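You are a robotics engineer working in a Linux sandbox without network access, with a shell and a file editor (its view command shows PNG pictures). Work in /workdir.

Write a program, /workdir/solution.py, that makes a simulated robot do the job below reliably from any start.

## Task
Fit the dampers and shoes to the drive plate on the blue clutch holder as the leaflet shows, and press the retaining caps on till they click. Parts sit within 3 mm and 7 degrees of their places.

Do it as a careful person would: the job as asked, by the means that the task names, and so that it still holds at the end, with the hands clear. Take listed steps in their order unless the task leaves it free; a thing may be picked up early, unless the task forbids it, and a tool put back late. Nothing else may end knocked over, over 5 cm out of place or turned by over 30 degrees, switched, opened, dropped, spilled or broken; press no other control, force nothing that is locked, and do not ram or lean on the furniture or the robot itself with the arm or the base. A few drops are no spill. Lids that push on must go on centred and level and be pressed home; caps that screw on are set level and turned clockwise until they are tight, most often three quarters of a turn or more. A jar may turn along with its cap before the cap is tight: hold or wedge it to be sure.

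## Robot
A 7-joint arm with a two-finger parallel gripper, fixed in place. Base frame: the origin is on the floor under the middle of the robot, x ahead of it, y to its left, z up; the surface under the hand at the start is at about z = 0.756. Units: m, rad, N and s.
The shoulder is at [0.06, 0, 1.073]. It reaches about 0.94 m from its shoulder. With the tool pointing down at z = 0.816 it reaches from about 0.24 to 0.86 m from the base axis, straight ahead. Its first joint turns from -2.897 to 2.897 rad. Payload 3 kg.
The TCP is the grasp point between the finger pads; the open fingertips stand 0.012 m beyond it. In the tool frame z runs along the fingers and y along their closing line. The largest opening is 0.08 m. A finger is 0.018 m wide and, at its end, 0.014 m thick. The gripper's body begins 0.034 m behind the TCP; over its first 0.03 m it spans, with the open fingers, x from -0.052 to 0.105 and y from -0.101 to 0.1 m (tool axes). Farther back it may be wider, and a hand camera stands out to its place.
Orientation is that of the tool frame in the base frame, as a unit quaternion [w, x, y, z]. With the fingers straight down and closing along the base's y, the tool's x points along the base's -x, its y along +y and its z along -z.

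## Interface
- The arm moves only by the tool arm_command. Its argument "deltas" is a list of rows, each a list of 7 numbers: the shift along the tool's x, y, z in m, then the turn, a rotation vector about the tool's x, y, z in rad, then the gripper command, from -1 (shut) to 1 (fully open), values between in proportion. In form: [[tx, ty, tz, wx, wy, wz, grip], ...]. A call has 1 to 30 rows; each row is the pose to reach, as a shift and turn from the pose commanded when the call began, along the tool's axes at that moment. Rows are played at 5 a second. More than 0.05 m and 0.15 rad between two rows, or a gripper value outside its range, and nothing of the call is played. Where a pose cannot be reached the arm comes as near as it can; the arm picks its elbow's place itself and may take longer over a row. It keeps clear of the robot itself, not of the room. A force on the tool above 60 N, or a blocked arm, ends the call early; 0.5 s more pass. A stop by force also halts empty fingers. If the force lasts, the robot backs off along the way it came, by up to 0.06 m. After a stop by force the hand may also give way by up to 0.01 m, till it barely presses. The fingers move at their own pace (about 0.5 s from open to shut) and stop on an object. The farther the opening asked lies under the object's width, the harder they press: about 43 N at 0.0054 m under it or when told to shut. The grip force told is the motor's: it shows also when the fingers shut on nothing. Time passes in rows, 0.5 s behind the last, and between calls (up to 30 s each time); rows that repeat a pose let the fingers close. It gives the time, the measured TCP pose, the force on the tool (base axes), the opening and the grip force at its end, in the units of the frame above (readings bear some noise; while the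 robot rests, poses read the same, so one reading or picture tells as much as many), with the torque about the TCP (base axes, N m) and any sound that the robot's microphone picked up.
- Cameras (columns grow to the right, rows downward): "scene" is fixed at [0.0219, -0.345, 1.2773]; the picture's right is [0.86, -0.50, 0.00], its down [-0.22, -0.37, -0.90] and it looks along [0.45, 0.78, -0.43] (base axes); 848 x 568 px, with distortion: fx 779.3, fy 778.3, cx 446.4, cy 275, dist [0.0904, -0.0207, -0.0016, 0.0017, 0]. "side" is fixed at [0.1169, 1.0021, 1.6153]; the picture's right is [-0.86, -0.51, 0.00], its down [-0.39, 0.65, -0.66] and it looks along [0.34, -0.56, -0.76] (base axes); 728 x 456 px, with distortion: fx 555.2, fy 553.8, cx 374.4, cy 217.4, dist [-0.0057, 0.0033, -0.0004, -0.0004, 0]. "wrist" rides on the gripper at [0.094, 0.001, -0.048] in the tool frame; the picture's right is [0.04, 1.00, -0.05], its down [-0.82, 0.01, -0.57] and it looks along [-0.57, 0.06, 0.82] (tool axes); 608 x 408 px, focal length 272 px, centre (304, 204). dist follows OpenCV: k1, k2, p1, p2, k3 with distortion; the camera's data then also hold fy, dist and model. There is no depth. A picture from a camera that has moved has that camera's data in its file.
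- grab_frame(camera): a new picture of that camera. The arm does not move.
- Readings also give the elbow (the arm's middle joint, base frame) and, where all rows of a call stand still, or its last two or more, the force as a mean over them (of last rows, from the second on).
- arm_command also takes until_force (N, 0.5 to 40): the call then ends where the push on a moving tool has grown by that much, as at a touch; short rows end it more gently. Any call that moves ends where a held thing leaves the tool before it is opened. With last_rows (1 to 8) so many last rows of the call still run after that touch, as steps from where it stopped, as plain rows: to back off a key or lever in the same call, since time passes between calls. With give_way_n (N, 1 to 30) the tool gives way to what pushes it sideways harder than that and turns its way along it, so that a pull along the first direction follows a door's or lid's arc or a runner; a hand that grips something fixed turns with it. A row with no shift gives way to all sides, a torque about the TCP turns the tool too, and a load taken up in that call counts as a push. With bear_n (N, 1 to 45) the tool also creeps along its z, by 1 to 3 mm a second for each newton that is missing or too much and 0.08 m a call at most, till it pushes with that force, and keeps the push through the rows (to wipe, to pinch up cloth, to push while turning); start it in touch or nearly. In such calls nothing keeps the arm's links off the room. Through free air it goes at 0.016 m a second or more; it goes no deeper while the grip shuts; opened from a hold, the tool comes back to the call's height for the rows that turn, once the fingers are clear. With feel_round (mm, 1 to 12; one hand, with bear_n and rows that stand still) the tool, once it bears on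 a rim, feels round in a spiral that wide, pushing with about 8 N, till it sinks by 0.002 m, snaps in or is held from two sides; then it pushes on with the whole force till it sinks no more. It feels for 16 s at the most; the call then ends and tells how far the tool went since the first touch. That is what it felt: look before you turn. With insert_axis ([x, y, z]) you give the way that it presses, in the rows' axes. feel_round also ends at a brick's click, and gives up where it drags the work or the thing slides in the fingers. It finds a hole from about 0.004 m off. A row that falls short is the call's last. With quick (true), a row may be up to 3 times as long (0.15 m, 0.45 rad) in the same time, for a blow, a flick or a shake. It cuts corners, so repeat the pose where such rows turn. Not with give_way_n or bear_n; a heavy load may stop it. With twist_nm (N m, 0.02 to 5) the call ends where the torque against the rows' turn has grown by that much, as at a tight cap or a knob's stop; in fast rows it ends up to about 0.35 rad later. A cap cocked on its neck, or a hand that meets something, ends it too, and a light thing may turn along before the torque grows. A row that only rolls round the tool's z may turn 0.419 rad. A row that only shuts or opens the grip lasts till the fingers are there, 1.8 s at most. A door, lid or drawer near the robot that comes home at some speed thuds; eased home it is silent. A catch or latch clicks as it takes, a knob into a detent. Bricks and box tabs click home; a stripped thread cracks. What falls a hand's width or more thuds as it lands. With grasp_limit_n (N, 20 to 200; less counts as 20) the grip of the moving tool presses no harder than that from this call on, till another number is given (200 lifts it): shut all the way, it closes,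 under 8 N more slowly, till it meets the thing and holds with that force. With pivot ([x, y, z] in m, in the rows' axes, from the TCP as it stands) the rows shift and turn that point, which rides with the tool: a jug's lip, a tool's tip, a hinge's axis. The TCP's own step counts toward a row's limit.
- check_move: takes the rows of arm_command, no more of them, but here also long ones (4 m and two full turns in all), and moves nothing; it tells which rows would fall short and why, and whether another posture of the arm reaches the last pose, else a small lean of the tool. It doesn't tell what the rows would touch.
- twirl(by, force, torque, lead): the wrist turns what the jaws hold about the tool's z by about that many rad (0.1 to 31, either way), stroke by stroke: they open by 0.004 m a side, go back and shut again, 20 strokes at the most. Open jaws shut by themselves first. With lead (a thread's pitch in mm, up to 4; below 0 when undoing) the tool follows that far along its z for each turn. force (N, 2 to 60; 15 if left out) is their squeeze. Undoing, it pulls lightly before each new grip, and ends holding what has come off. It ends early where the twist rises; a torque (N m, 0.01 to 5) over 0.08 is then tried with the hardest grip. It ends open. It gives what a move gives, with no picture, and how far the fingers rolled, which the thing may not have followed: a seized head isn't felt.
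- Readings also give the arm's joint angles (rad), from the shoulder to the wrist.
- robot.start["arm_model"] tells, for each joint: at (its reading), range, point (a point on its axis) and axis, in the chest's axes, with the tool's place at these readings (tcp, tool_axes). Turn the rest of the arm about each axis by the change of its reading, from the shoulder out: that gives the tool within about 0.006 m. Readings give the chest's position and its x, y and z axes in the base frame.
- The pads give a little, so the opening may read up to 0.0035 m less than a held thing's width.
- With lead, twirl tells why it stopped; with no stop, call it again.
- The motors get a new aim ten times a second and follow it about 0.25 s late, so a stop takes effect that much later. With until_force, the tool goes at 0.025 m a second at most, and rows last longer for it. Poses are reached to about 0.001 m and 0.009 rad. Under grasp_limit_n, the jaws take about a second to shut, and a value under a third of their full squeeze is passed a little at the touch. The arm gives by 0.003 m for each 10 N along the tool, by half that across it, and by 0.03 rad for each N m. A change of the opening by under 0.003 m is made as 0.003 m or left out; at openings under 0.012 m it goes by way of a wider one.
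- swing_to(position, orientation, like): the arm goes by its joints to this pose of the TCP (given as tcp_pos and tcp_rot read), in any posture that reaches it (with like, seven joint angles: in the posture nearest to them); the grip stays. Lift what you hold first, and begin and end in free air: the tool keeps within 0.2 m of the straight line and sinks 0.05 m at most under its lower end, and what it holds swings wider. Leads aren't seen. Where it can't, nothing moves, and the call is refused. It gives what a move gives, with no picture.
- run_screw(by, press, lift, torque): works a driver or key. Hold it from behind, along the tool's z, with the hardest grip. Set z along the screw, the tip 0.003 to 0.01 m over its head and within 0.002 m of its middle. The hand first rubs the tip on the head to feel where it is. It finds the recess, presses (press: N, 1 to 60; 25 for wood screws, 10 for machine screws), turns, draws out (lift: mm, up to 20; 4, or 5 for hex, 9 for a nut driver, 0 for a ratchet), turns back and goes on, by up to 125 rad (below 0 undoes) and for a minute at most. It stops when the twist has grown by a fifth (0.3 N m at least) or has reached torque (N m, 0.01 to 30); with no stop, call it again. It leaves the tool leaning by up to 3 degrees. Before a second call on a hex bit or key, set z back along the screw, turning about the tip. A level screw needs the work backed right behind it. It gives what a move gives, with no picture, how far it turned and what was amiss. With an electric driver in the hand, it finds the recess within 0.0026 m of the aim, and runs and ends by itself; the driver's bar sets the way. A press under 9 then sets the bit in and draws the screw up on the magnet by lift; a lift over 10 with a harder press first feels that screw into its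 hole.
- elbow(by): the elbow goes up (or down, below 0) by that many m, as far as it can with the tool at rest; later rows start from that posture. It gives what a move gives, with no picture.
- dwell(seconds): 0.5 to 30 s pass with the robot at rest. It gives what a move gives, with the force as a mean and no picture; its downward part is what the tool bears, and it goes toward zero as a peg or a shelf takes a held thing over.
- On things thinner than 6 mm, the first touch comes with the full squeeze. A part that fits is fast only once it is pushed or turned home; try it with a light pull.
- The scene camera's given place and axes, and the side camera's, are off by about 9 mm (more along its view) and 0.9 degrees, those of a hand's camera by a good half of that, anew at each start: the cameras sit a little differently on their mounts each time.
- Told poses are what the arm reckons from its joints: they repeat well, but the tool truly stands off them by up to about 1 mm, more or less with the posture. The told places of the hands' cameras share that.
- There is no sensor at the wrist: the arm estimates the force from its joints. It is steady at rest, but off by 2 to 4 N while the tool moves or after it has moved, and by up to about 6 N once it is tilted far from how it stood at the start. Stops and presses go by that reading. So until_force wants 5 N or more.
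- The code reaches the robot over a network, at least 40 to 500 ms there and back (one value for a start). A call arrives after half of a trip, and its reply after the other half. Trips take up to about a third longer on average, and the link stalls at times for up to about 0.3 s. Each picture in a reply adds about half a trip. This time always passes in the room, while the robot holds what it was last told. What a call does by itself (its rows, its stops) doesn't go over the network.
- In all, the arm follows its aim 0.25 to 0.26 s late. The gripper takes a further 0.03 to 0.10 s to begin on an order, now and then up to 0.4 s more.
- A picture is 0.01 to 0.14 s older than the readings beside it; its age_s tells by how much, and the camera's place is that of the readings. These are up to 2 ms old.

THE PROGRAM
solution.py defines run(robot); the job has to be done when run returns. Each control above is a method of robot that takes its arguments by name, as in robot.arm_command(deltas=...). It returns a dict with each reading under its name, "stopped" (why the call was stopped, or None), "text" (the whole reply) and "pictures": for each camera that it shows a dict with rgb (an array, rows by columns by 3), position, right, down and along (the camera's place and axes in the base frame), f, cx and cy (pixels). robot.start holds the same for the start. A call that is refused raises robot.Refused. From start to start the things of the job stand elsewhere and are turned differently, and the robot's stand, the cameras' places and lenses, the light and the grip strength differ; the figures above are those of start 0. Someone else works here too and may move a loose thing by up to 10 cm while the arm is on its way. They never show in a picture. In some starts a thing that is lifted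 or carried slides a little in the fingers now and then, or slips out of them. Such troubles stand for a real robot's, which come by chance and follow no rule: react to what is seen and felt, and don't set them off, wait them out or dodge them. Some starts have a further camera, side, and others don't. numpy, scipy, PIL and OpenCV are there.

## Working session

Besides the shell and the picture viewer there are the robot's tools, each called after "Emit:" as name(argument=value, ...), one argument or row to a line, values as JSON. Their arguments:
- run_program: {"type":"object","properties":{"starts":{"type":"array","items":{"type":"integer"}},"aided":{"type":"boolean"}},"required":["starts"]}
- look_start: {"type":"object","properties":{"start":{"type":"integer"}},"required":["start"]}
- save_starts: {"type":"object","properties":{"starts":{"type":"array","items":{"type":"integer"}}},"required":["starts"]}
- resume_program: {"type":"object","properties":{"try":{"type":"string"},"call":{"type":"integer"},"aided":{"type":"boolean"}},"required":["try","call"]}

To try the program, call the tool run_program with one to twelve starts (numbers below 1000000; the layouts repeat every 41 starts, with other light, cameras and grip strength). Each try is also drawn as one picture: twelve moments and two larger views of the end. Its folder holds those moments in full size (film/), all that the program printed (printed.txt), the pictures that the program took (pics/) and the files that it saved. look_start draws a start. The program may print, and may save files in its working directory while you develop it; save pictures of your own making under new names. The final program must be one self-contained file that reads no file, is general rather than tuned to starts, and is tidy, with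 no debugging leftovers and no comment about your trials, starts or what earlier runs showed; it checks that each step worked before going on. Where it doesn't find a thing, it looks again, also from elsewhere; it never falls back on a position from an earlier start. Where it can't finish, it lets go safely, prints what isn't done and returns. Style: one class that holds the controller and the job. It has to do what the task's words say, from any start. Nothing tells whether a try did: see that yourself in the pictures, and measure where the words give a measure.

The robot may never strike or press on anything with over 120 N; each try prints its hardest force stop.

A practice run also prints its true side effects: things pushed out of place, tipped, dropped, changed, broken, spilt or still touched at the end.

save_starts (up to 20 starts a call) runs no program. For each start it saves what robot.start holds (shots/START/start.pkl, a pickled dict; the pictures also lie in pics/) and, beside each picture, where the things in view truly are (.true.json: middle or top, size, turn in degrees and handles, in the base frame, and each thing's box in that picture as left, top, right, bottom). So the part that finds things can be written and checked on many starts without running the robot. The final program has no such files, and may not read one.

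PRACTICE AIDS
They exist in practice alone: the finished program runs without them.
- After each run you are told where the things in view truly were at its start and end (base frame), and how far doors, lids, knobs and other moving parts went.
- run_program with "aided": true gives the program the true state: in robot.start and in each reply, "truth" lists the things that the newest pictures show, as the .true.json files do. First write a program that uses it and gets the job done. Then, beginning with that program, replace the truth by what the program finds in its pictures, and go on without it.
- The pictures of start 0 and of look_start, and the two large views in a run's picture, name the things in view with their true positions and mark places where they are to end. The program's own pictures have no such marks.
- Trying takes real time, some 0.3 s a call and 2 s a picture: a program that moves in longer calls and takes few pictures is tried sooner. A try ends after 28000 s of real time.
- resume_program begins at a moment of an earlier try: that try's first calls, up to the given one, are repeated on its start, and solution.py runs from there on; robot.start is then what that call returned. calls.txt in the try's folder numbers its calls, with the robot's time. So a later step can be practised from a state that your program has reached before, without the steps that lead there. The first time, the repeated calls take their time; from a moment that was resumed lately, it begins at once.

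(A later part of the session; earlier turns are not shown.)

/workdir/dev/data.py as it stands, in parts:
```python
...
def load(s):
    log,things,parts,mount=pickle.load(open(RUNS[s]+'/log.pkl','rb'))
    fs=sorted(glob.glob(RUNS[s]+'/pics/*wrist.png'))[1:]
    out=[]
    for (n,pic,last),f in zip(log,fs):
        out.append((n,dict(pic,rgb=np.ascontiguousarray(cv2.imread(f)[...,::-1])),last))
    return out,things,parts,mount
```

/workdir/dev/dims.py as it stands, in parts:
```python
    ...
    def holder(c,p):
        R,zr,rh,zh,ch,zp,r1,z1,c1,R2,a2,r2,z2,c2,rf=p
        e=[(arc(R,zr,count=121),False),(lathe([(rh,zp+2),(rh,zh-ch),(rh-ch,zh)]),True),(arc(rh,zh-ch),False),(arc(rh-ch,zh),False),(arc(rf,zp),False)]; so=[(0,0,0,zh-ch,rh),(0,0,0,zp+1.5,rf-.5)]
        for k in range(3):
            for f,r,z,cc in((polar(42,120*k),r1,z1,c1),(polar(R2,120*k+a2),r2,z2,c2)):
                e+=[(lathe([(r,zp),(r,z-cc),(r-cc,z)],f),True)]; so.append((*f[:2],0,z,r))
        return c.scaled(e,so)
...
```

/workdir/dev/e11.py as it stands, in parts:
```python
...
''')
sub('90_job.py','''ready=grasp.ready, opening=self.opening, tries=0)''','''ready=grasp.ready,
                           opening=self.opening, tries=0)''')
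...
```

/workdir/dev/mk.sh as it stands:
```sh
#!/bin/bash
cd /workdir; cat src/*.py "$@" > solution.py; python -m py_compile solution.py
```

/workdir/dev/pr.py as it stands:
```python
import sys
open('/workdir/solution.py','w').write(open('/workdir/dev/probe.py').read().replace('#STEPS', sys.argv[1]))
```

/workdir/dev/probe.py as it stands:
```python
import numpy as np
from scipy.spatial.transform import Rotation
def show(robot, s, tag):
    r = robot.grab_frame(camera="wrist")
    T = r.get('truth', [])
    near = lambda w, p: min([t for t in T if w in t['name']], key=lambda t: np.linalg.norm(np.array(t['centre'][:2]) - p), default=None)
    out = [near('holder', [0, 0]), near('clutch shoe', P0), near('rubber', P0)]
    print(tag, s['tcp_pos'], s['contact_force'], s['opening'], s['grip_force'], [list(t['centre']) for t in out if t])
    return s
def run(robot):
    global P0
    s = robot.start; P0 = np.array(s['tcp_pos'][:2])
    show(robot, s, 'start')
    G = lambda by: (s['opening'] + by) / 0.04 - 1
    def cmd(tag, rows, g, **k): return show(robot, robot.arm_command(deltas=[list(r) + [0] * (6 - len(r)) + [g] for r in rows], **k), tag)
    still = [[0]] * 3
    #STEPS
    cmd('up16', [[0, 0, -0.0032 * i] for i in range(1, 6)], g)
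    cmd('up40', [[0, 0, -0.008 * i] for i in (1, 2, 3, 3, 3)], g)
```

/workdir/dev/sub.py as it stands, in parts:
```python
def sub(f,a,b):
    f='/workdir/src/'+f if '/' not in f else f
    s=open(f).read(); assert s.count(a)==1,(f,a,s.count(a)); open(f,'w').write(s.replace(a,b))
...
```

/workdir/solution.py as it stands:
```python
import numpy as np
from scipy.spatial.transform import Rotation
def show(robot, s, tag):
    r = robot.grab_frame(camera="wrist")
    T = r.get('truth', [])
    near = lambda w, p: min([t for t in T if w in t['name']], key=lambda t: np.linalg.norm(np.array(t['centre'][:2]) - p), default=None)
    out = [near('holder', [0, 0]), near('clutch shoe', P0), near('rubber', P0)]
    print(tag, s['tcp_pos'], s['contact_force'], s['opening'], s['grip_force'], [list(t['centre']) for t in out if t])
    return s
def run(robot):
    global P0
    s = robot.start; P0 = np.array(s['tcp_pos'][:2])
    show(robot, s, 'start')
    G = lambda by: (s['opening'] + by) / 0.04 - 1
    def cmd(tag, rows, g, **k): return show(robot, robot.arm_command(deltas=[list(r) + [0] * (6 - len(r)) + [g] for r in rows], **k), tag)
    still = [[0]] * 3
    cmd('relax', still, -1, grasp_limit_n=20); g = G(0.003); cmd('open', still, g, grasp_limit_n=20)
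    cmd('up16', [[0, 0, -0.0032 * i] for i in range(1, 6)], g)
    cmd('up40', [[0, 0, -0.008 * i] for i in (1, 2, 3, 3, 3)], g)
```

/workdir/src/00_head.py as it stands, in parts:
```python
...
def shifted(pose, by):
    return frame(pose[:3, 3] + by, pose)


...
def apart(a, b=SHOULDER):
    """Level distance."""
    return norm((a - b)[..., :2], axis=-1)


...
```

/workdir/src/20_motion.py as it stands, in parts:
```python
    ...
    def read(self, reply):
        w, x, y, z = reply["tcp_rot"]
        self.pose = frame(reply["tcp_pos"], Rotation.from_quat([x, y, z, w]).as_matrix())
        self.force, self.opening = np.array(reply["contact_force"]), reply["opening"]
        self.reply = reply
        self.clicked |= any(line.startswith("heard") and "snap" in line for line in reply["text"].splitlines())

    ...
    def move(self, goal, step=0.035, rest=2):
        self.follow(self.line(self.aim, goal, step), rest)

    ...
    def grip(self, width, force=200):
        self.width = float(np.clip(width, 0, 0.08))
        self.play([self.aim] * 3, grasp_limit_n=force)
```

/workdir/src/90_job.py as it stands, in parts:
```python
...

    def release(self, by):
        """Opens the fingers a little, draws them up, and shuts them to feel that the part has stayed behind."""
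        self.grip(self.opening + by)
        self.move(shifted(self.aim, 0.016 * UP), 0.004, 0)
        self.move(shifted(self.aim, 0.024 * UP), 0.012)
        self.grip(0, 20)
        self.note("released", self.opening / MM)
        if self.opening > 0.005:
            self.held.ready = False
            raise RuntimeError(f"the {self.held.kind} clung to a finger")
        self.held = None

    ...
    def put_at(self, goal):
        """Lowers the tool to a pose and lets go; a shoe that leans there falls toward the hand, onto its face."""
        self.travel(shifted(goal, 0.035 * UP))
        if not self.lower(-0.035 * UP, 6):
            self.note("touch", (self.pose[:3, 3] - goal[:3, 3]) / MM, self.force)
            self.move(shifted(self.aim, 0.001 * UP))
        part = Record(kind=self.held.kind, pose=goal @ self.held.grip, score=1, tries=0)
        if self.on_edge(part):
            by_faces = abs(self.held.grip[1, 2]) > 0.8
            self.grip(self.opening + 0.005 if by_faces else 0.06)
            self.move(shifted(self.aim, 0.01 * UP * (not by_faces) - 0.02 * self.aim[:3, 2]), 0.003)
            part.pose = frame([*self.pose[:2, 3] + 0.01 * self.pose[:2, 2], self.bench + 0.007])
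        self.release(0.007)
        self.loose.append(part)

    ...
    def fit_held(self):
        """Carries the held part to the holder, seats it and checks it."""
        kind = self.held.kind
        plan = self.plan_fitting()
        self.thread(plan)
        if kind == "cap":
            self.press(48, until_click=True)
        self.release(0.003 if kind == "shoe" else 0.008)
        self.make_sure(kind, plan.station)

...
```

Emit:
resume_program(
  try="032_start208",
  call=304,
  aided=true,
)

```text
start 208: the program ran to its end; ended at 484 s after 9 calls; force stops 0; side effects: none; picture: runs/035_start208/film.png
truly, at the start (base frame, m): clutch holder middle [0.482, 0.499, 0.791], turned -42.0 degrees; rubber damper middle [0.648, 0.332, 0.766], turned 37.0 degrees; clutch shoe middle [0.334, 0.595, 0.778], turned 36.0 degrees; rubber damper middle [0.473, 0.333, 0.777], turned -67.0 degrees; clutch shoe middle [0.374, 0.661, 0.778], turned 90.0 degrees; rubber damper middle [0.584, 0.431, 0.777], turned -174.0 degrees; clutch shoe middle [0.422, 0.719, 0.778], turned -160.0 degrees; retaining cap middle [0.56, 0.415, 0.776], turned -117.0 degrees; retaining cap middle [0.561, 0.327, 0.776], turned 19.0 degrees; retaining cap middle [0.605, 0.344, 0.776], turned -63.0 degrees
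truly, at the end (base frame, m): clutch holder middle [0.416, 0.471, 0.791], turned -44.0 degrees; rubber damper middle [0.454, 0.47, 0.803], turned 47.0 degrees; clutch shoe middle [0.385, 0.455, 0.804], turned 162.0 degrees; rubber damper middle [0.397, 0.505, 0.803], turned -22.0 degrees; clutch shoe middle [0.444, 0.453, 0.804], turned -74.0 degrees; rubber damper middle [0.391, 0.435, 0.814], turned 138.0 degrees; clutch shoe middle [0.417, 0.504, 0.804], turned 46.0 degrees; retaining cap middle [0.56, 0.415, 0.776], turned -117.0 degrees; retaining cap middle [0.56, 0.327, 0.776], turned 19.0 degrees; retaining cap middle [0.605, 0.344, 0.776], turned -63.0 degrees; damper board middle [0.54, 0.359, 0.765], turned -68.0 degrees; shoe board middle [0.394, 0.671, 0.765], turned -48.0 degrees; broken clip middle [0.629, 0.542, 0.762], turned -64.0 degrees
start [0.38, 0.4442, 0.8167] [-0.3, 1.0, -2.6] 0.0264 51.7 [[0.412, 0.468, 0.791], [0.383, 0.453, 0.809], [0.392, 0.435, 0.803]]
relax [0.38, 0.4442, 0.8162] [-1.2, 0.6, -2.7] 0.0267 22.2 [[0.412, 0.468, 0.791], [0.384, 0.453, 0.809], [0.392, 0.435, 0.803]]
open [0.3811, 0.4457, 0.8176] [0.7, 0.9, 0.8] 0.03 1.2 [[0.416, 0.471, 0.791], [0.386, 0.455, 0.804], [0.395, 0.437, 0.803]]
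up16 [0.3799, 0.4446, 0.8329] [0.0, 0.9, -0.5] 0.0297 0.0 [[0.416, 0.471, 0.791], [0.385, 0.455, 0.804], [0.391, 0.435, 0.814]]
up40 [0.3797, 0.4445, 0.8563] [-0.5, 0.6, -0.8] 0.0297 0.0 [[0.416, 0.471, 0.791], [0.385, 0.455, 0.804], [0.391, 0.435, 0.814]]
```

```bash
cd /workdir && cat > dev/q18.py <<'EOF'
import pickle,glob,sys,re,numpy as np
np.set_printoptions(precision=1,suppress=True)
rows=[]
for d in sorted(glob.glob('runs/030_*')+glob.glob('runs/031_*')):
    S=pickle.load(open(d+'/states.pkl','rb'))[0]
    L=open(d+'/notes.txt').read().splitlines()
    out=[]
    for i,l in enumerate(L):
        if ' seated shoe' in l and 'released' in ' '.join(L[i-3:i]):
            k=int(l.split('#')[-1]); a,b=S[k]['holder'],S[k+1]['holder']
            u=a[:2,3]-S[k]['pose'][:2,3]; u/=np.linalg.norm(u); dlt=(b-a)[:2,3]*1e3
            low=[x for x in L[:i] if 'lowered' in x][-1]
            out.append('%.1f/%.1f'%(dlt@u,np.cross(u,dlt)))
    rows.append((S[-1]['scale'],d[5:],out))
for r in sorted(rows): print('%.3f'%r[0],*r[1:])
EOF
python dev/q18.py 2>&1 | grep -v Deprec | grep -v "out.append"; grep -B12 -A3 "SETBACK the shoe clung" runs/031_start133/notes.txt | cut -c1-150
```

```text
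0.929 031_start139 ['-0.6/-0.3', '-0.0/0.6', '-0.5/0.1']
0.943 030_start25 ['1.2/-0.6', '1.9/0.3', '1.6/-0.3']
0.944 031_start157 ['1.5/-1.5', '1.6/-0.3', '2.0/1.2']
0.944 031_start154 ['2.4/0.2', '1.3/0.0', '0.3/0.3']
0.944 031_start141 ['0.8/-0.3', '0.6/-0.2', '0.0/-0.1']
0.953 031_start160 ['0.9/0.2', '2.6/0.1', '0.9/0.1']
0.954 030_start12 ['1.3/-0.0', '1.6/-0.4', '0.2/-0.5']
0.956 030_start24 ['1.3/-0.0', '2.4/0.5', '1.7/-0.4']
0.957 030_start40 ['1.5/-0.5', '1.6/-0.6', '-0.4/0.5']
0.982 030_start26 ['0.5/-0.5', '1.7/0.5', '0.8/-0.8']
0.984 031_start123 ['1.0/0.3', '2.6/-0.6', '2.1/-0.2']
0.986 030_start39 ['0.2/-0.1', '0.9/-0.5', '0.7/0.1']
0.993 031_start133 ['1.5/-0.1', '2.6/-0.8', '1.8/-0.7']
1.004 031_start153 ['0.6/0.0', '0.3/-0.0', '0.8/0.4']
1.013 031_start130 ['0.2/0.3', '1.2/-0.4', '0.8/-0.3']
1.014 030_start33 ['1.0/-0.2', '1.3/-0.3', '0.6/0.3']
1.030 031_start140 ['1.3/0.0', '0.5/0.1', '-0.3/0.4']
1.060 030_start35 ['-0.5/-0.1', '0.2/-0.3', '0.4/-0.4']
1.076 031_start151 ['0.3/0.1', '0.1/0.0', '0.1/0.1']
1.080 030_start38 ['0.9/-0.1', '0.8/-0.3', '0.2/0.2']
1.081 030_start28 ['-0.2/0.1', '0.9/-0.2', '0.4/-0.2']
1.083 031_start137 ['0.2/0.1', '0.3/-0.1', '0.3/-0.2']
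321 hover 0.90 [-0.4  0.2  0. ] #49
327 grip 26.90 27.13 [-0.7 -0.2  0.3]
330 held 0.90 [4.7 4.9 7.5] [ 0.3 -0.2 -0. ] 26.90 #50
341 held 0.80 [5.  5.  7.4] [ 0.1  0.4 -0.3] 26.80 #51
341 track 0.79 [ 0.8 -0.1  0. ] -0.70 #51
341 pin 0.75 [-1.  -0.6 -0. ] #51
343 held 0.81 [5.  5.  7.5] [ 0. -0.  0.] 26.80 #52
343 track 0.78 [-0.1  0.2  0. ] -0.10 #52
343 pin 0.73 [-0.9 -0.6  0. ] #52
353 felt [0.3 0.2 5.1] [-0.1 -1.  -1.1]
354 lowered [ 0.7 -0.4  5.8] 22.74 [ 0.1 -2.  -0.4]
361 released 27.10
361 SETBACK the shoe clung to a finger
363 set down -0.32 -0.32 [0.577 0.314 0.783] [ 0.5 -0.1 -0. ] 1.00
372 felt [1.1 0.6 4.6] [ 0.1 -0.9  0.9]
374 felt [ 0.6 -0.2  4.4] [-0.4 -1.5  0.9]
```

```bash
cd /workdir && python - <<'EOF'
from scipy.spatial.transform import Rotation as R
print(R.from_quat([.453,.891,-.004,0]).as_matrix().round(2))
EOF
python dev/pr.py "g = G(0.003); cmd('open', still, g); cmd('wait', still, g); g = G(0.009); cmd('open9', still, g); cmd('in', [[0, 0.0005 * i, 0] for i in (1, 2, 3, 4, 4, 4)], g)"
```

```text
[[-0.59  0.81 -0.  ]
 [ 0.81  0.59 -0.01]
 [-0.   -0.01 -1.  ]]
```

Emit:
resume_program(
  try="032_start208",
  call=304,
  aided=true,
)

```text
start 208: the program ran to its end; ended at 487 s after 13 calls; force stops 0; side effects: none; picture: runs/036_start208/film.png
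truly, at the start (base frame, m): clutch holder middle [0.482, 0.499, 0.791], turned -42.0 degrees; rubber damper middle [0.648, 0.332, 0.766], turned 37.0 degrees; clutch shoe middle [0.334, 0.595, 0.778], turned 36.0 degrees; rubber damper middle [0.473, 0.333, 0.777], turned -67.0 degrees; clutch shoe middle [0.374, 0.661, 0.778], turned 90.0 degrees; rubber damper middle [0.584, 0.431, 0.777], turned -174.0 degrees; clutch shoe middle [0.422, 0.719, 0.778], turned -160.0 degrees; retaining cap middle [0.56, 0.415, 0.776], turned -117.0 degrees; retaining cap middle [0.561, 0.327, 0.776], turned 19.0 degrees; retaining cap middle [0.605, 0.344, 0.776], turned -63.0 degrees
truly, at the end (base frame, m): clutch holder middle [0.416, 0.471, 0.791], turned -45.0 degrees; rubber damper middle [0.455, 0.469, 0.803], turned 45.0 degrees; clutch shoe middle [0.387, 0.456, 0.804], turned 166.0 degrees; rubber damper middle [0.398, 0.506, 0.803], turned -23.0 degrees; clutch shoe middle [0.444, 0.453, 0.804], turned -76.0 degrees; rubber damper middle [0.395, 0.439, 0.803], turned -177.0 degrees; clutch shoe middle [0.418, 0.504, 0.804], turned 44.0 degrees; retaining cap middle [0.56, 0.415, 0.776], turned -117.0 degrees; retaining cap middle [0.56, 0.327, 0.776], turned 19.0 degrees; retaining cap middle [0.605, 0.344, 0.776], turned -63.0 degrees; damper board middle [0.54, 0.359, 0.765], turned -68.0 degrees; shoe board middle [0.394, 0.671, 0.765], turned -48.0 degrees; broken clip middle [0.629, 0.542, 0.762], turned -64.0 degrees
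start [0.38, 0.4442, 0.8167] [-0.3, 1.0, -2.6] 0.0264 51.7 [[0.412, 0.468, 0.791], [0.383, 0.453, 0.809], [0.392, 0.435, 0.803]]
open [0.3803, 0.4448, 0.8175] [1.2, -0.2, 2.6] 0.0294 1.2 [[0.415, 0.47, 0.791], [0.385, 0.454, 0.804], [0.394, 0.437, 0.803]]
wait [0.3803, 0.4448, 0.8175] [1.5, -0.2, 2.7] 0.0297 0.3 [[0.415, 0.47, 0.791], [0.385, 0.454, 0.804], [0.394, 0.437, 0.803]]
open9 [0.3791, 0.4449, 0.8176] [-0.3, -0.1, 3.2] 0.0356 0.1 [[0.416, 0.471, 0.791], [0.387, 0.456, 0.804], [0.394, 0.438, 0.803]]
in [0.3798, 0.4453, 0.8177] [-3.9, -0.5, 3.9] 0.0353 0.0 [[0.416, 0.471, 0.791], [0.387, 0.457, 0.804], [0.394, 0.438, 0.803]]
up16 [0.381, 0.4453, 0.8313] [-2.7, -0.5, -3.3] 0.0353 0.1 [[0.416, 0.471, 0.791], [0.387, 0.456, 0.804], [0.395, 0.439, 0.803]]
up40 [0.3814, 0.4455, 0.8567] [0.4, 0.9, -0.1] 0.0356 0.0 [[0.416, 0.471, 0.791], [0.387, 0.456, 0.804], [0.395, 0.439, 0.803]]
```

```bash
cd /workdir && python dev/pr.py "g = G(0.008); cmd('open8', still, g)"
```

```text
(no output)
```

Emit:
resume_program(
  try="032_start208",
  call=304,
  aided=true,
)

```text
start 208: the program ran to its end; ended at 483 s after 7 calls; force stops 0; side effects: none; picture: runs/037_start208/film.png
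truly, at the start (base frame, m): clutch holder middle [0.482, 0.499, 0.791], turned -42.0 degrees; rubber damper middle [0.648, 0.332, 0.766], turned 37.0 degrees; clutch shoe middle [0.334, 0.595, 0.778], turned 36.0 degrees; rubber damper middle [0.473, 0.333, 0.777], turned -67.0 degrees; clutch shoe middle [0.374, 0.661, 0.778], turned 90.0 degrees; rubber damper middle [0.584, 0.431, 0.777], turned -174.0 degrees; clutch shoe middle [0.422, 0.719, 0.778], turned -160.0 degrees; retaining cap middle [0.56, 0.415, 0.776], turned -117.0 degrees; retaining cap middle [0.561, 0.327, 0.776], turned 19.0 degrees; retaining cap middle [0.605, 0.344, 0.776], turned -63.0 degrees
truly, at the end (base frame, m): clutch holder middle [0.416, 0.471, 0.791], turned -44.0 degrees; rubber damper middle [0.455, 0.469, 0.803], turned 47.0 degrees; clutch shoe middle [0.387, 0.455, 0.804], turned 165.0 degrees; rubber damper middle [0.398, 0.505, 0.803], turned -22.0 degrees; clutch shoe middle [0.444, 0.453, 0.804], turned -75.0 degrees; rubber damper middle [0.395, 0.438, 0.803], turned -175.0 degrees; clutch shoe middle [0.417, 0.504, 0.804], turned 45.0 degrees; retaining cap middle [0.56, 0.415, 0.776], turned -117.0 degrees; retaining cap middle [0.56, 0.327, 0.776], turned 19.0 degrees; retaining cap middle [0.605, 0.344, 0.776], turned -63.0 degrees; damper board middle [0.54, 0.359, 0.765], turned -68.0 degrees; shoe board middle [0.394, 0.671, 0.765], turned -48.0 degrees; broken clip middle [0.629, 0.542, 0.762], turned -64.0 degrees
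start [0.38, 0.4442, 0.8167] [-0.3, 1.0, -2.6] 0.0264 51.7 [[0.412, 0.468, 0.791], [0.383, 0.453, 0.809], [0.392, 0.435, 0.803]]
open8 [0.3802, 0.4446, 0.8165] [-0.4, 0.7, 0.0] 0.0343 0.1 [[0.416, 0.471, 0.791], [0.387, 0.455, 0.804], [0.395, 0.438, 0.803]]
up16 [0.38, 0.4442, 0.8329] [-0.8, 0.1, 0.0] 0.0343 0.1 [[0.416, 0.471, 0.791], [0.387, 0.455, 0.804], [0.395, 0.438, 0.803]]
up40 [0.3799, 0.4444, 0.8566] [-0.8, 0.1, -1.5] 0.0343 0.1 [[0.416, 0.471, 0.791], [0.387, 0.455, 0.804], [0.395, 0.438, 0.803]]
```

```bash
cd /workdir && cp dev/final_032.py solution.py && cat src/70_look.py
```

```text
    # ------------------------------------------------------------------ looking

    def snap(self):
        return self.make_view(self.robot.grab_frame(camera="wrist")["pictures"]["wrist"])

    def masked(self, view, points):
        """The view without what a convex body hides."""
        hull = cv2.convexHull(np.round(self.project(view, points).clip(-5000, 5000)).astype(np.int32))
        free = cv2.polylines(cv2.fillConvexPoly(view.free.copy(), hull, 0), [hull], True, 0, 7)
        return Record(**{**vars(view), "free": free})

    def past_held(self, view):
        if self.held is None:
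            return view
        return self.masked(view, apply(view.tool @ self.held.grip, self.surface(self.part_shape(self.held.kind))))

    def past_holder(self, view, place=SHOULDER):
        """The view without what the holder hides of a place on it or off it."""
        if self.on_holder(place):
            return Record(**{**vars(view), "screens": self.placed(self.holder, self.holder_shape(self.fitted).solids)})
        return self.masked(view, self.holder_surface())

    def on_holder(self, place):
        return apart(place, self.holder[:3, 3]) < PLATE.radius * self.scale * MM

    def look_from(self, pose):
        self.travel(pose)
        return self.past_held(self.snap())

    def look_down(self, bearing, distance, pitch):
        position = SHOULDER + distance * heading(bearing)
        return self.look_from(frame([*position[:2], self.bench + 0.3], hand(bearing, pitch)))

    def look_at(self, point, bearing, distance, slant=0.6):
        """A view of a point along a bearing, slant off the vertical, as nearly as reach and room allow."""
        camera, options = self.mount @ self.fix, []
        ahead = azimuth(point)
        concessions = itertools.product((0, 0.5, 1), (0, 0.3, 0.55), (0, 0.25, 0.45), (0, 0.03, 0.07))
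        for swing, lean, lower, back in concessions:
            side = wrap(bearing - ahead - 0.8) + 0.8
            rotation = hand(ahead + side * (1 - swing), 0.6 - slant - lean)
            along = heading(ahead + side - swing * (side - np.clip(side, -0.55, 0.55)))
            sight = along * np.sin(slant + lower) - UP * np.cos(slant + lower)
            if sight @ rotation @ camera[:3, 2] > 0.88:
                pose = frame(point - sight * (distance + back) - rotation @ camera[:3, 3], rotation)
                options.append(Record(pose=pose, cost=swing + lean + 2 * lower + 10 * back, width=self.width))
        return self.look_from(self.choose(options, self.obstacles(room=0.004)).pose)

    def circle_holder(self, place):
        point = np.array([*place[:2], self.bench + 0.04])
        stops = ((-1.5, 0.16, 0.5), (-0.7, 0.19, 0.25), (0, 0.18, 0.75),
                 (0.8, 0.17, 0.6), (1.6, 0.18, 0.25), (2.4, 0.16, 0.45))
        return [self.look_at(point, azimuth(point) + side, distance, slant) for side, distance, slant in stops]

    def sweep_for_holder(self, bearing):
        """Looks down to either side of a bearing, ever farther off, till the holder shows."""
        views = []
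        for distance, side in itertools.product((0.45, 0.62), (-0.35, 0, 0.35, -0.8, 0.8, -1.3)):
            views.append(self.look_down(np.clip(bearing + side, -1.0, 1.75), distance, 0))
            place = self.spot_holder(views[-3:]) if len(views) >= 3 else None
            if place is not None:
                return place, views
        raise RuntimeError("the holder is not to be seen")

    def find_holder(self, place, views=None):
        """Measures the holder from all round, and seeks it afresh if it is not at the place."""
        for _ in range(3):
            if views is None:
                place, _ = self.sweep_for_holder(azimuth(place))
                views = self.circle_holder(place)
            seen, scale = self.spot_holder(views), self.scale
            result = self.measure_holder(views, place if seen is None else seen)
            self.note("holder", result.score, self.scale)
            if result.score > (0.66 if self.holder is None else 0.55):
                self.holder = result.pose
                return
            views, self.scale = None, scale
        raise RuntimeError("the holder could not be measured")

    def track_holder(self, view):
        """Follows small shifts of the holder in one view; False if it is not where it was."""
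        shape, results = self.holder_shape(self.fitted), []
        for yaw in (0, 0.06, -0.06, 0.12, -0.12):
            start = self.slide([view], shape, self.holder @ frame(rotation=turn(UP * yaw)), (8, 8, 0))
            results.append(self.fit([view], shape, start, [0.003, 0.003, 0, 0, 0, 0.05, 0]))
        result = max(results, key=BY_SCORE)
        self.note("track", result.score, (result.pose[:3, 3] - self.holder[:3, 3]) / MM, np.degrees(rotvec(result.pose @ inv(self.holder))[2]), shown=(view, shape, result.pose))
        if result.score > 0.5:
            self.holder = result.pose
        return result.score > 0.5

    def pin_shape(self, kind, station):
        """The pin that takes a part, as far as the other parts leave it in view."""
        shape = self.holder_shape([other for other in self.fitted if other != (kind, station)])
        axis = self.seat("damper" if kind == "damper" else "cap", station)[:3, 3]
        shape.edges = [(line, body) for line, body in shape.edges if apart(line.mean(0), axis) < MM]
        return shape

    def survey(self, centre):
        """Two rows of views from high above the bench round a place."""
        bearing, distance = azimuth(centre), apart(centre)
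        sides = np.linspace(0.32, -0.32, 5) / distance
        views = [self.look_down(bearing + side, max(distance - 0.1, 0.38), 0.3) for side in sides]
        return views + [self.look_down(bearing - side, min(distance + 0.1, 0.76), -0.15) for side in sides]

    @staticmethod
    def rectangle(image, row, column, angle):
        """How clearly a map steps down on four sides round a cell, and the corners of that rectangle."""
        axes = turn(UP * angle)[:2, :2]
        warp = np.c_[axes, [column, row] - axes @ [90, 90]]
        patch, spans, steps = cv2.warpAffine(image, cv2.invertAffineTransform(warp), (181, 181)), [(60, 120)], []
        for side in (patch, patch.T) * 2:
            rise = np.gradient(side[slice(*spans[-1])], axis=1).clip(-0.05, 0.05).mean(0)
            spans.append([rise[:80].argmax(), 101 + rise[101:].argmin()])
            steps.append(abs(rise[spans[-1]]))
        (left, right), (near, far) = np.array(spans[3:]) + [0.5, -0.5]
        return np.prod(steps[2:]) ** 0.25, [(left, near, 1), (right, near, 1), (right, far, 1), (left, far, 1)] @ warp.T

    def map_scenery(self, views):
        """Notes tall things, dark things and boards as obstacles, and where the bench is bare."""
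        centre = self.holder[:3, 3]
        grid, cloud = self.plan_grid(centre, self.bench), np.unique(self.cloud, axis=0)
        ground = cloud[(abs(cloud[:, 2] - self.bench) < 0.006) & (cKDTree(cloud).query(cloud, 8)[0][:, -1] < 0.03)]
        group = fclusterdata(ground, 0.1, "distance")
        ground = ground[group == np.bincount(group).argmax()]
        tall = cloud[(cloud[:, 2] > self.bench + 0.035) & (apart(cloud, centre) > 0.18)]
        sure = tall[cKDTree(tall).query(tall, 4)[0][:, -1] < 0.004]
        tall = np.unique(np.round(tall[cKDTree(sure).query(tall, 2)[0][:, -1] < 0.05] / 0.008), axis=0) * 0.008

        def area(corners):
            hull = cv2.convexHull(np.round(corners).astype(np.int32))
            return cv2.fillConvexPoly(np.zeros(grid.shape[:2], np.uint8), hull, 1) > 0

        def shrunk(mask, radius, how=cv2.MORPH_ERODE):
            return cv2.morphologyEx(mask.astype(np.uint8), how, disc(radius)) > 0

        bench = area((ground - grid[0, 0])[:, :2] / CELL)
        plan = np.log(self.consensus([self.colours(view, grid + BOARD * UP) for view in views]) + 10)
        near = plan[bench & (apart(grid, centre) < 0.3) & np.isfinite(plan[..., 0])]
        glare = plan[..., 2] > np.log(255)
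        plan = np.nan_to_num(plan - np.median(near[near[:, 2] > np.quantile(near[:, 2], 0.6)], axis=0))
        warmth = (plan[..., 0] - plan[..., 2]).clip(-0.03, 0.4) * ~glare
        wood = blur(warmth.clip(0, 0.25) * (plan[..., 2] > -0.6), 16) * (apart(grid, centre) < 0.35)
        boards, bare = np.zeros_like(bench), shrunk(bench, 0.03) & ~shrunk(plan.mean(2) < -0.35, 0.004, cv2.MORPH_OPEN)
        for cell in self.peaks(wood, 0.07, 55, 5):
            fits = [self.rectangle(warmth, *cell, angle) for angle in np.radians(np.arange(90))]
            clearness, corners = max(fits, key=lambda entry: entry[0])
            boards |= area(corners) & (clearness > 0.024)
            bare &= ~area(corners) | (clearness < 0.018)
        dark = shrunk(plan.max(2) < -0.8, 0.018, cv2.MORPH_OPEN) & bench & (apart(grid, centre) > 0.12)
        sparse = (np.indices(bench.shape) % 5 == 0).all(0)
        self.scenery = np.vstack([self.with_room(tall, 0.015), self.with_room(grid[dark & sparse] + 0.045 * UP, 0.003),
                                  self.with_room(grid[boards & (sparse | ~shrunk(boards, CELL))] + BOARD * UP, 0.0025)])
        self.free_spots = grid[::10, ::10][shrunk(bare, 0.05)[::10, ::10]]
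        self.note("map", plan=(plan + 5.2, grid, bench))

    def list_parts(self, views):
        """Notes the loose parts that the views agree on; with no damper left, a dark spot may be a shoe on its edge."""
        centre = np.mean([view.tool[:3, 3] for view in views], 0)
        views, floors = [self.past_holder(view) for view in views], self.bench + np.array([0, BOARD])
        guesses = self.spot_shoes(views, centre) + self.spot_small("cap", views, centre, floors)
        if self.open_stations("damper") or self.setbacks > 1:
            guesses += self.spot_small("damper" if self.open_stations("damper") else "shoe", views, centre, floors)
        clutter, self.loose = self.scenery[self.scenery[:, 2] > self.bench + 0.03, :3], []
        for guess in guesses:
            place, shoe = guess.pose[:3, 3], guess.kind == "shoe"
            if self.on_holder(place) or apart(place) > 0.95 or self.taken(place):
                continue
            if (apart(clutter, place) < 0.03).sum() > 6:
                continue
            if shoe and sum(part.score > 0.7 for part in self.candidates("shoe")) >= len(self.open_stations("shoe")):
                continue
            nearest = sorted(views, key=lambda view: apart(view.tool[:3, 3], place))[:5]
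            part = self.measure_part(nearest, guess, hopeless=-1 if shoe else 0.25, enough=0.54)
            self.note("list", part.kind, guess.score, part.score, part.pose[:3, 3], np.degrees(tilt(part.pose)))
            self.enlist(part)

    def enlist(self, part):
        if self.credible(part, 0.62 if part.kind == "shoe" else 0.4) and not self.taken(part.pose[:3, 3]):
            self.loose.append(part)

    def credible(self, part, least):
        """Whether a match is loose, stands above the bench unlike a stain, and is good; setbacks lower the bar."""
        good = part.score > least - 0.025 * min(self.setbacks, 4)
        return good and part.pose[2, 3] > self.bench + 0.0025 and not self.in_clutch(part)

    def station_of(self, part):
        """The station on whose pin a part sits, or None."""
        for station in range(3):
            off = inv(self.holder @ self.seat(part.kind, station)) @ part.pose
            if norm(off[:3, 3]) < 0.008 and (part.kind != "shoe" or off[2, 2] > 0 and abs(rotvec(off)[2]) < 0.12):
                return station
        return None

    def in_clutch(self, part):
        """Whether a match lies within the hub or the fitted parts."""
        solids = self.placed(self.holder, self.holder_shape(self.fitted).solids)
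        spine = apply(part.pose, self.part_shape(part.kind).solids[:, None, :3] * [1, 1, 0])
        within = (apart(solids[:, :3], spine) < solids[:, 4] + 0.003) & (spine[..., 2] < solids[:, 3])
        return (within & (solids[:, 4] > 0.005)).any(1).mean() > 0.3

    def taken(self, place):
        """Whether a place lies within a known loose part."""
        for part in self.loose:
            solids = self.part_shape(part.kind).solids
            if (apart(apply(part.pose, solids[:, :3] * [1, 1, 0]), place) < solids[:, 4] + 0.003).any():
                return True
        return False

    def take_stock(self):
        """Calibrates the camera and finds the holder, the loose parts and what stands around them."""
        scene = self.robot.start["pictures"]["scene"]
        watched = scene["position"] + scene["along"] * (self.bench - scene["position"][2]) / scene["along"][2]
        place, views = self.sweep_for_holder(azimuth(watched) - 0.3)
        wide, close = self.survey(place), self.circle_holder(place)
        self.cloud = self.calibrate(views[-3:] + wide + close)
        self.find_holder(place, close)
        self.map_scenery(wide)
        self.list_parts(wide)

    def look_over_bench(self):
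        """Surveys the bench anew; after setbacks from farther to one side or the other."""
        centre = self.holder[:3, 3]
        aside = (0, 0, 0.2, -0.2)[self.setbacks % 4]
        views = self.survey(centre + aside * heading(azimuth(centre) + np.pi / 2))
        place = self.spot_holder(views)
        if place is not None and apart(place, centre) > 0.012:
            self.find_holder(place, self.circle_holder(place))
        if not aside:
            self.map_scenery(views)
        self.list_parts(views)

    def look_over_holder(self, kind):
        """Notes a part that has fallen onto the holder, to be tried before the others."""
        views, size = self.circle_holder(self.holder[:3, 3]), self.scale * MM
        self.find_holder(self.holder[:3, 3], views)
        plate = apply(self.holder, PLATE.top * size * UP)
        views = [self.past_holder(view, plate) for view in views]
        if kind == "shoe":
            guesses = self.spot_shoes_near(views, plate, np.arange(0.005, 0.055, 0.005), 112)
        else:
            floors = [plate[2], plate[2] + (kind == "cap") * HEIGHT["shoe"] * size]
            guesses = self.spot_small(kind, views, plate, floors, 64, 0.08)
        for guess in guesses:
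            if self.on_holder(guess.pose[:3, 3]) and not self.in_clutch(guess):
                part = self.measure_part(views, guess, hopeless=0, enough=0.54)
                self.note("fallen", kind, guess.score, part.score, part.pose[:3, 3], np.degrees(tilt(part.pose)))
                part.tries = -3
                self.enlist(part)

    def examine(self, guess):
        """Measures a loose part from close by; None if it is not there."""
        place, views, part = guess.pose[:3, 3], [], guess
        trust = 1 if self.on_holder(place) else guess.score
        hopeless = 0.25 if trust < 1 and tilt(guess.pose) < 0.5 else -1
        stray = 0.05 if guess.score == 1 else 0.02
        for sides in ((-0.65, 0.65), (1.7, -1.7)):
            for side in sides:
                with suppress(LookupError):
                    views.append(self.past_holder(self.look_at(place, azimuth(place) + side, 0.135), place))
            if not views:
                return None
            near = self.spot_shoes_near(views, place, cells=96) if guess.kind == "shoe" else []
            near = [shoe for shoe in near if apart(shoe.pose[:3, 3], place) < stray and shoe.score > 0.3] + [guess]
            starts = [near[0], part] if self.on_edge(part) else near[:1]
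            part = max((self.measure_part(views, start, hopeless, enough=0.66) for start in starts), key=BY_SCORE)
            self.note("examine", part.kind, part.score, part.pose[:3, 3], np.degrees(tilt(part.pose)), shown=(views[-1], self.part_shape(part.kind, part.pose), part.pose))
            if part.score > 0.66 and tilt(part.pose) < 0.5:
                break
        return part if self.credible(part, (0.8 if part.kind == "shoe" else 0.7) - 0.3 * trust) else None
```

```bash
cd /workdir && cp -r src dev/src_032 && cd dev && python - <<'EOF'
from sub import *
sub('90_job', '''    def release(self, by):
        """Opens the fingers a little, draws them up, and shuts them to feel that the part has stayed behind."""
        self.grip(self.opening + by)
''', '''    def release(self, inward=None):
        """Opens the fingers a little, draws them up, and shuts them to feel that the part has stayed behind.

        A finger between a shoe and the hub first moves inward, off the shoe; the holder yields to it.
        """
        self.grip(self.opening + 0.008)
        if inward is not None:
            self.move(shifted(self.aim, 0.0012 * inward), 0.0005)
            self.holder = shifted(self.holder, 0.003 * inward)
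''')
sub('90_job', 'self.release(0.007)', 'self.release()')
sub('90_job', '''        self.release(0.003 if kind == "shoe" else 0.008)
''', '''        to_hub = (self.holder - self.aim)[:3, 3] * [1, 1, 0]
        self.release(to_hub / norm(to_hub) if kind == "shoe" else None)
''')
EOF
cat sub.py; cd ..; git diff --stat 2>/dev/null; diff -r src dev/src_032; dev/mk.sh dev/dbg.py; cat dev/sm.py
```

```text
def sub(f,a,b):
    f='/workdir/src/'+f if '/' not in f else f
    s=open(f).read(); assert s.count(a)==1,(f,a,s.count(a)); open(f,'w').write(s.replace(a,b))
def swap(f,start,end,b):
    f='/workdir/src/'+f
    s=open(f).read(); i=s.index(start); j=s.index(end,i+1) if end else len(s); open(f,'w').write(s[:i]+b+s[j:])
"""compact summary of debug runs: sm.py 021"""
import sys,glob,re,pickle,numpy as np
from types import SimpleNamespace
for d in sorted(glob.glob(f'/workdir/runs/{sys.argv[1]}_start*'),key=lambda d:int(d.split('start')[-1])):
    L=[l.split() for l in open(d+'/notes.txt') if l[0]!=' ']
    n=lambda w:sum(l[1]==w for l in L)
    num=lambda l:[float(x) for x in re.findall(r'-?\d+\.?\d*',' '.join(l[2:]))]
    lo=lambda w,k=0:min([num(l)[k] for l in L if l[1]==w] or [9])
    print(d.split('/')[-1],L[-1][0]+'s','grasp',n('grasp'),'setdown',n('set'),'lowered',n('lowered'),'wig',n('wiggled'),'holder',n('holder'),'min held %.2f track %.2f seated %.2f'%(lo('held'),lo('track'),lo('seated')),'press',[(l[2][0],round(num(l)[2])) for l in L if l[1]=='pressed'])
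    for l in L:
        if l[1] in('SETBACK','touch','SLIP','FALSE') and 'left' not in l or l[1]=='STOP' and 'lower' not in l[2] or l[1]=='STOP' and '60' in l: print('    ',' '.join(l)[:150])
Traceback (most recent call last):
  File "<stdin>", line 2, in <module>
  File "/workdir/dev/sub.py", line 3, in sub
    s=open(f).read(); assert s.count(a)==1,(f,a,s.count(a)); open(f,'w').write(s.replace(a,b))
      ~~~~^^^
FileNotFoundError: [Errno 2] No such file or directory: '/workdir/src/90_job'
```

```bash
cd /workdir/dev && python - <<'EOF'
from sub import *
sub('90_job.py', '''    def release(self, by):
        """Opens the fingers a little, draws them up, and shuts them to feel that the part has stayed behind."""
        self.grip(self.opening + by)
''', '''    def release(self, beside_hub=False):
        """Opens the fingers a little, draws them up, and shuts them to feel that the part has stayed behind.

        A finger between a shoe and the hub first moves inward, off the shoe; the holder yields to it.
        """
        self.grip(self.opening + 0.008)
        if beside_hub:
            inward = (self.holder - self.aim)[:3, 3] * [1, 1, 0] / apart(self.holder[:3, 3], self.aim[:3, 3])
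            self.move(shifted(self.aim, 0.0012 * inward), 0.0005)
            self.holder = shifted(self.holder, 0.003 * inward)
''')
sub('90_job.py', 'self.release(0.007)', 'self.release()')
sub('90_job.py', 'self.release(0.003 if kind == "shoe" else 0.008)', 'self.release(beside_hub=kind == "shoe")')
EOF
cd ..; diff -r src dev/src_032; dev/mk.sh dev/dbg.py
```

```text
diff -r src/90_job.py dev/src_032/90_job.py
148,157c148,150
<     def release(self, beside_hub=False):
<         """Opens the fingers a little, draws them up, and shuts them to feel that the part has stayed behind.
< 
<         A finger between a shoe and the hub first moves inward, off the shoe; the holder yields to it.
<         """
<         self.grip(self.opening + 0.008)
<         if beside_hub:
<             inward = (self.holder - self.aim)[:3, 3] * [1, 1, 0] / apart(self.holder[:3, 3], self.aim[:3, 3])
<             self.move(shifted(self.aim, 0.0012 * inward), 0.0005)
<             self.holder = shifted(self.holder, 0.003 * inward)
---
>     def release(self, by):
>         """Opens the fingers a little, draws them up, and shuts them to feel that the part has stayed behind."""
>         self.grip(self.opening + by)
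203c196
<         self.release()
---
>         self.release(0.007)
291c284
<         self.release(beside_hub=kind == "shoe")
---
>         self.release(0.003 if kind == "shoe" else 0.008)
```

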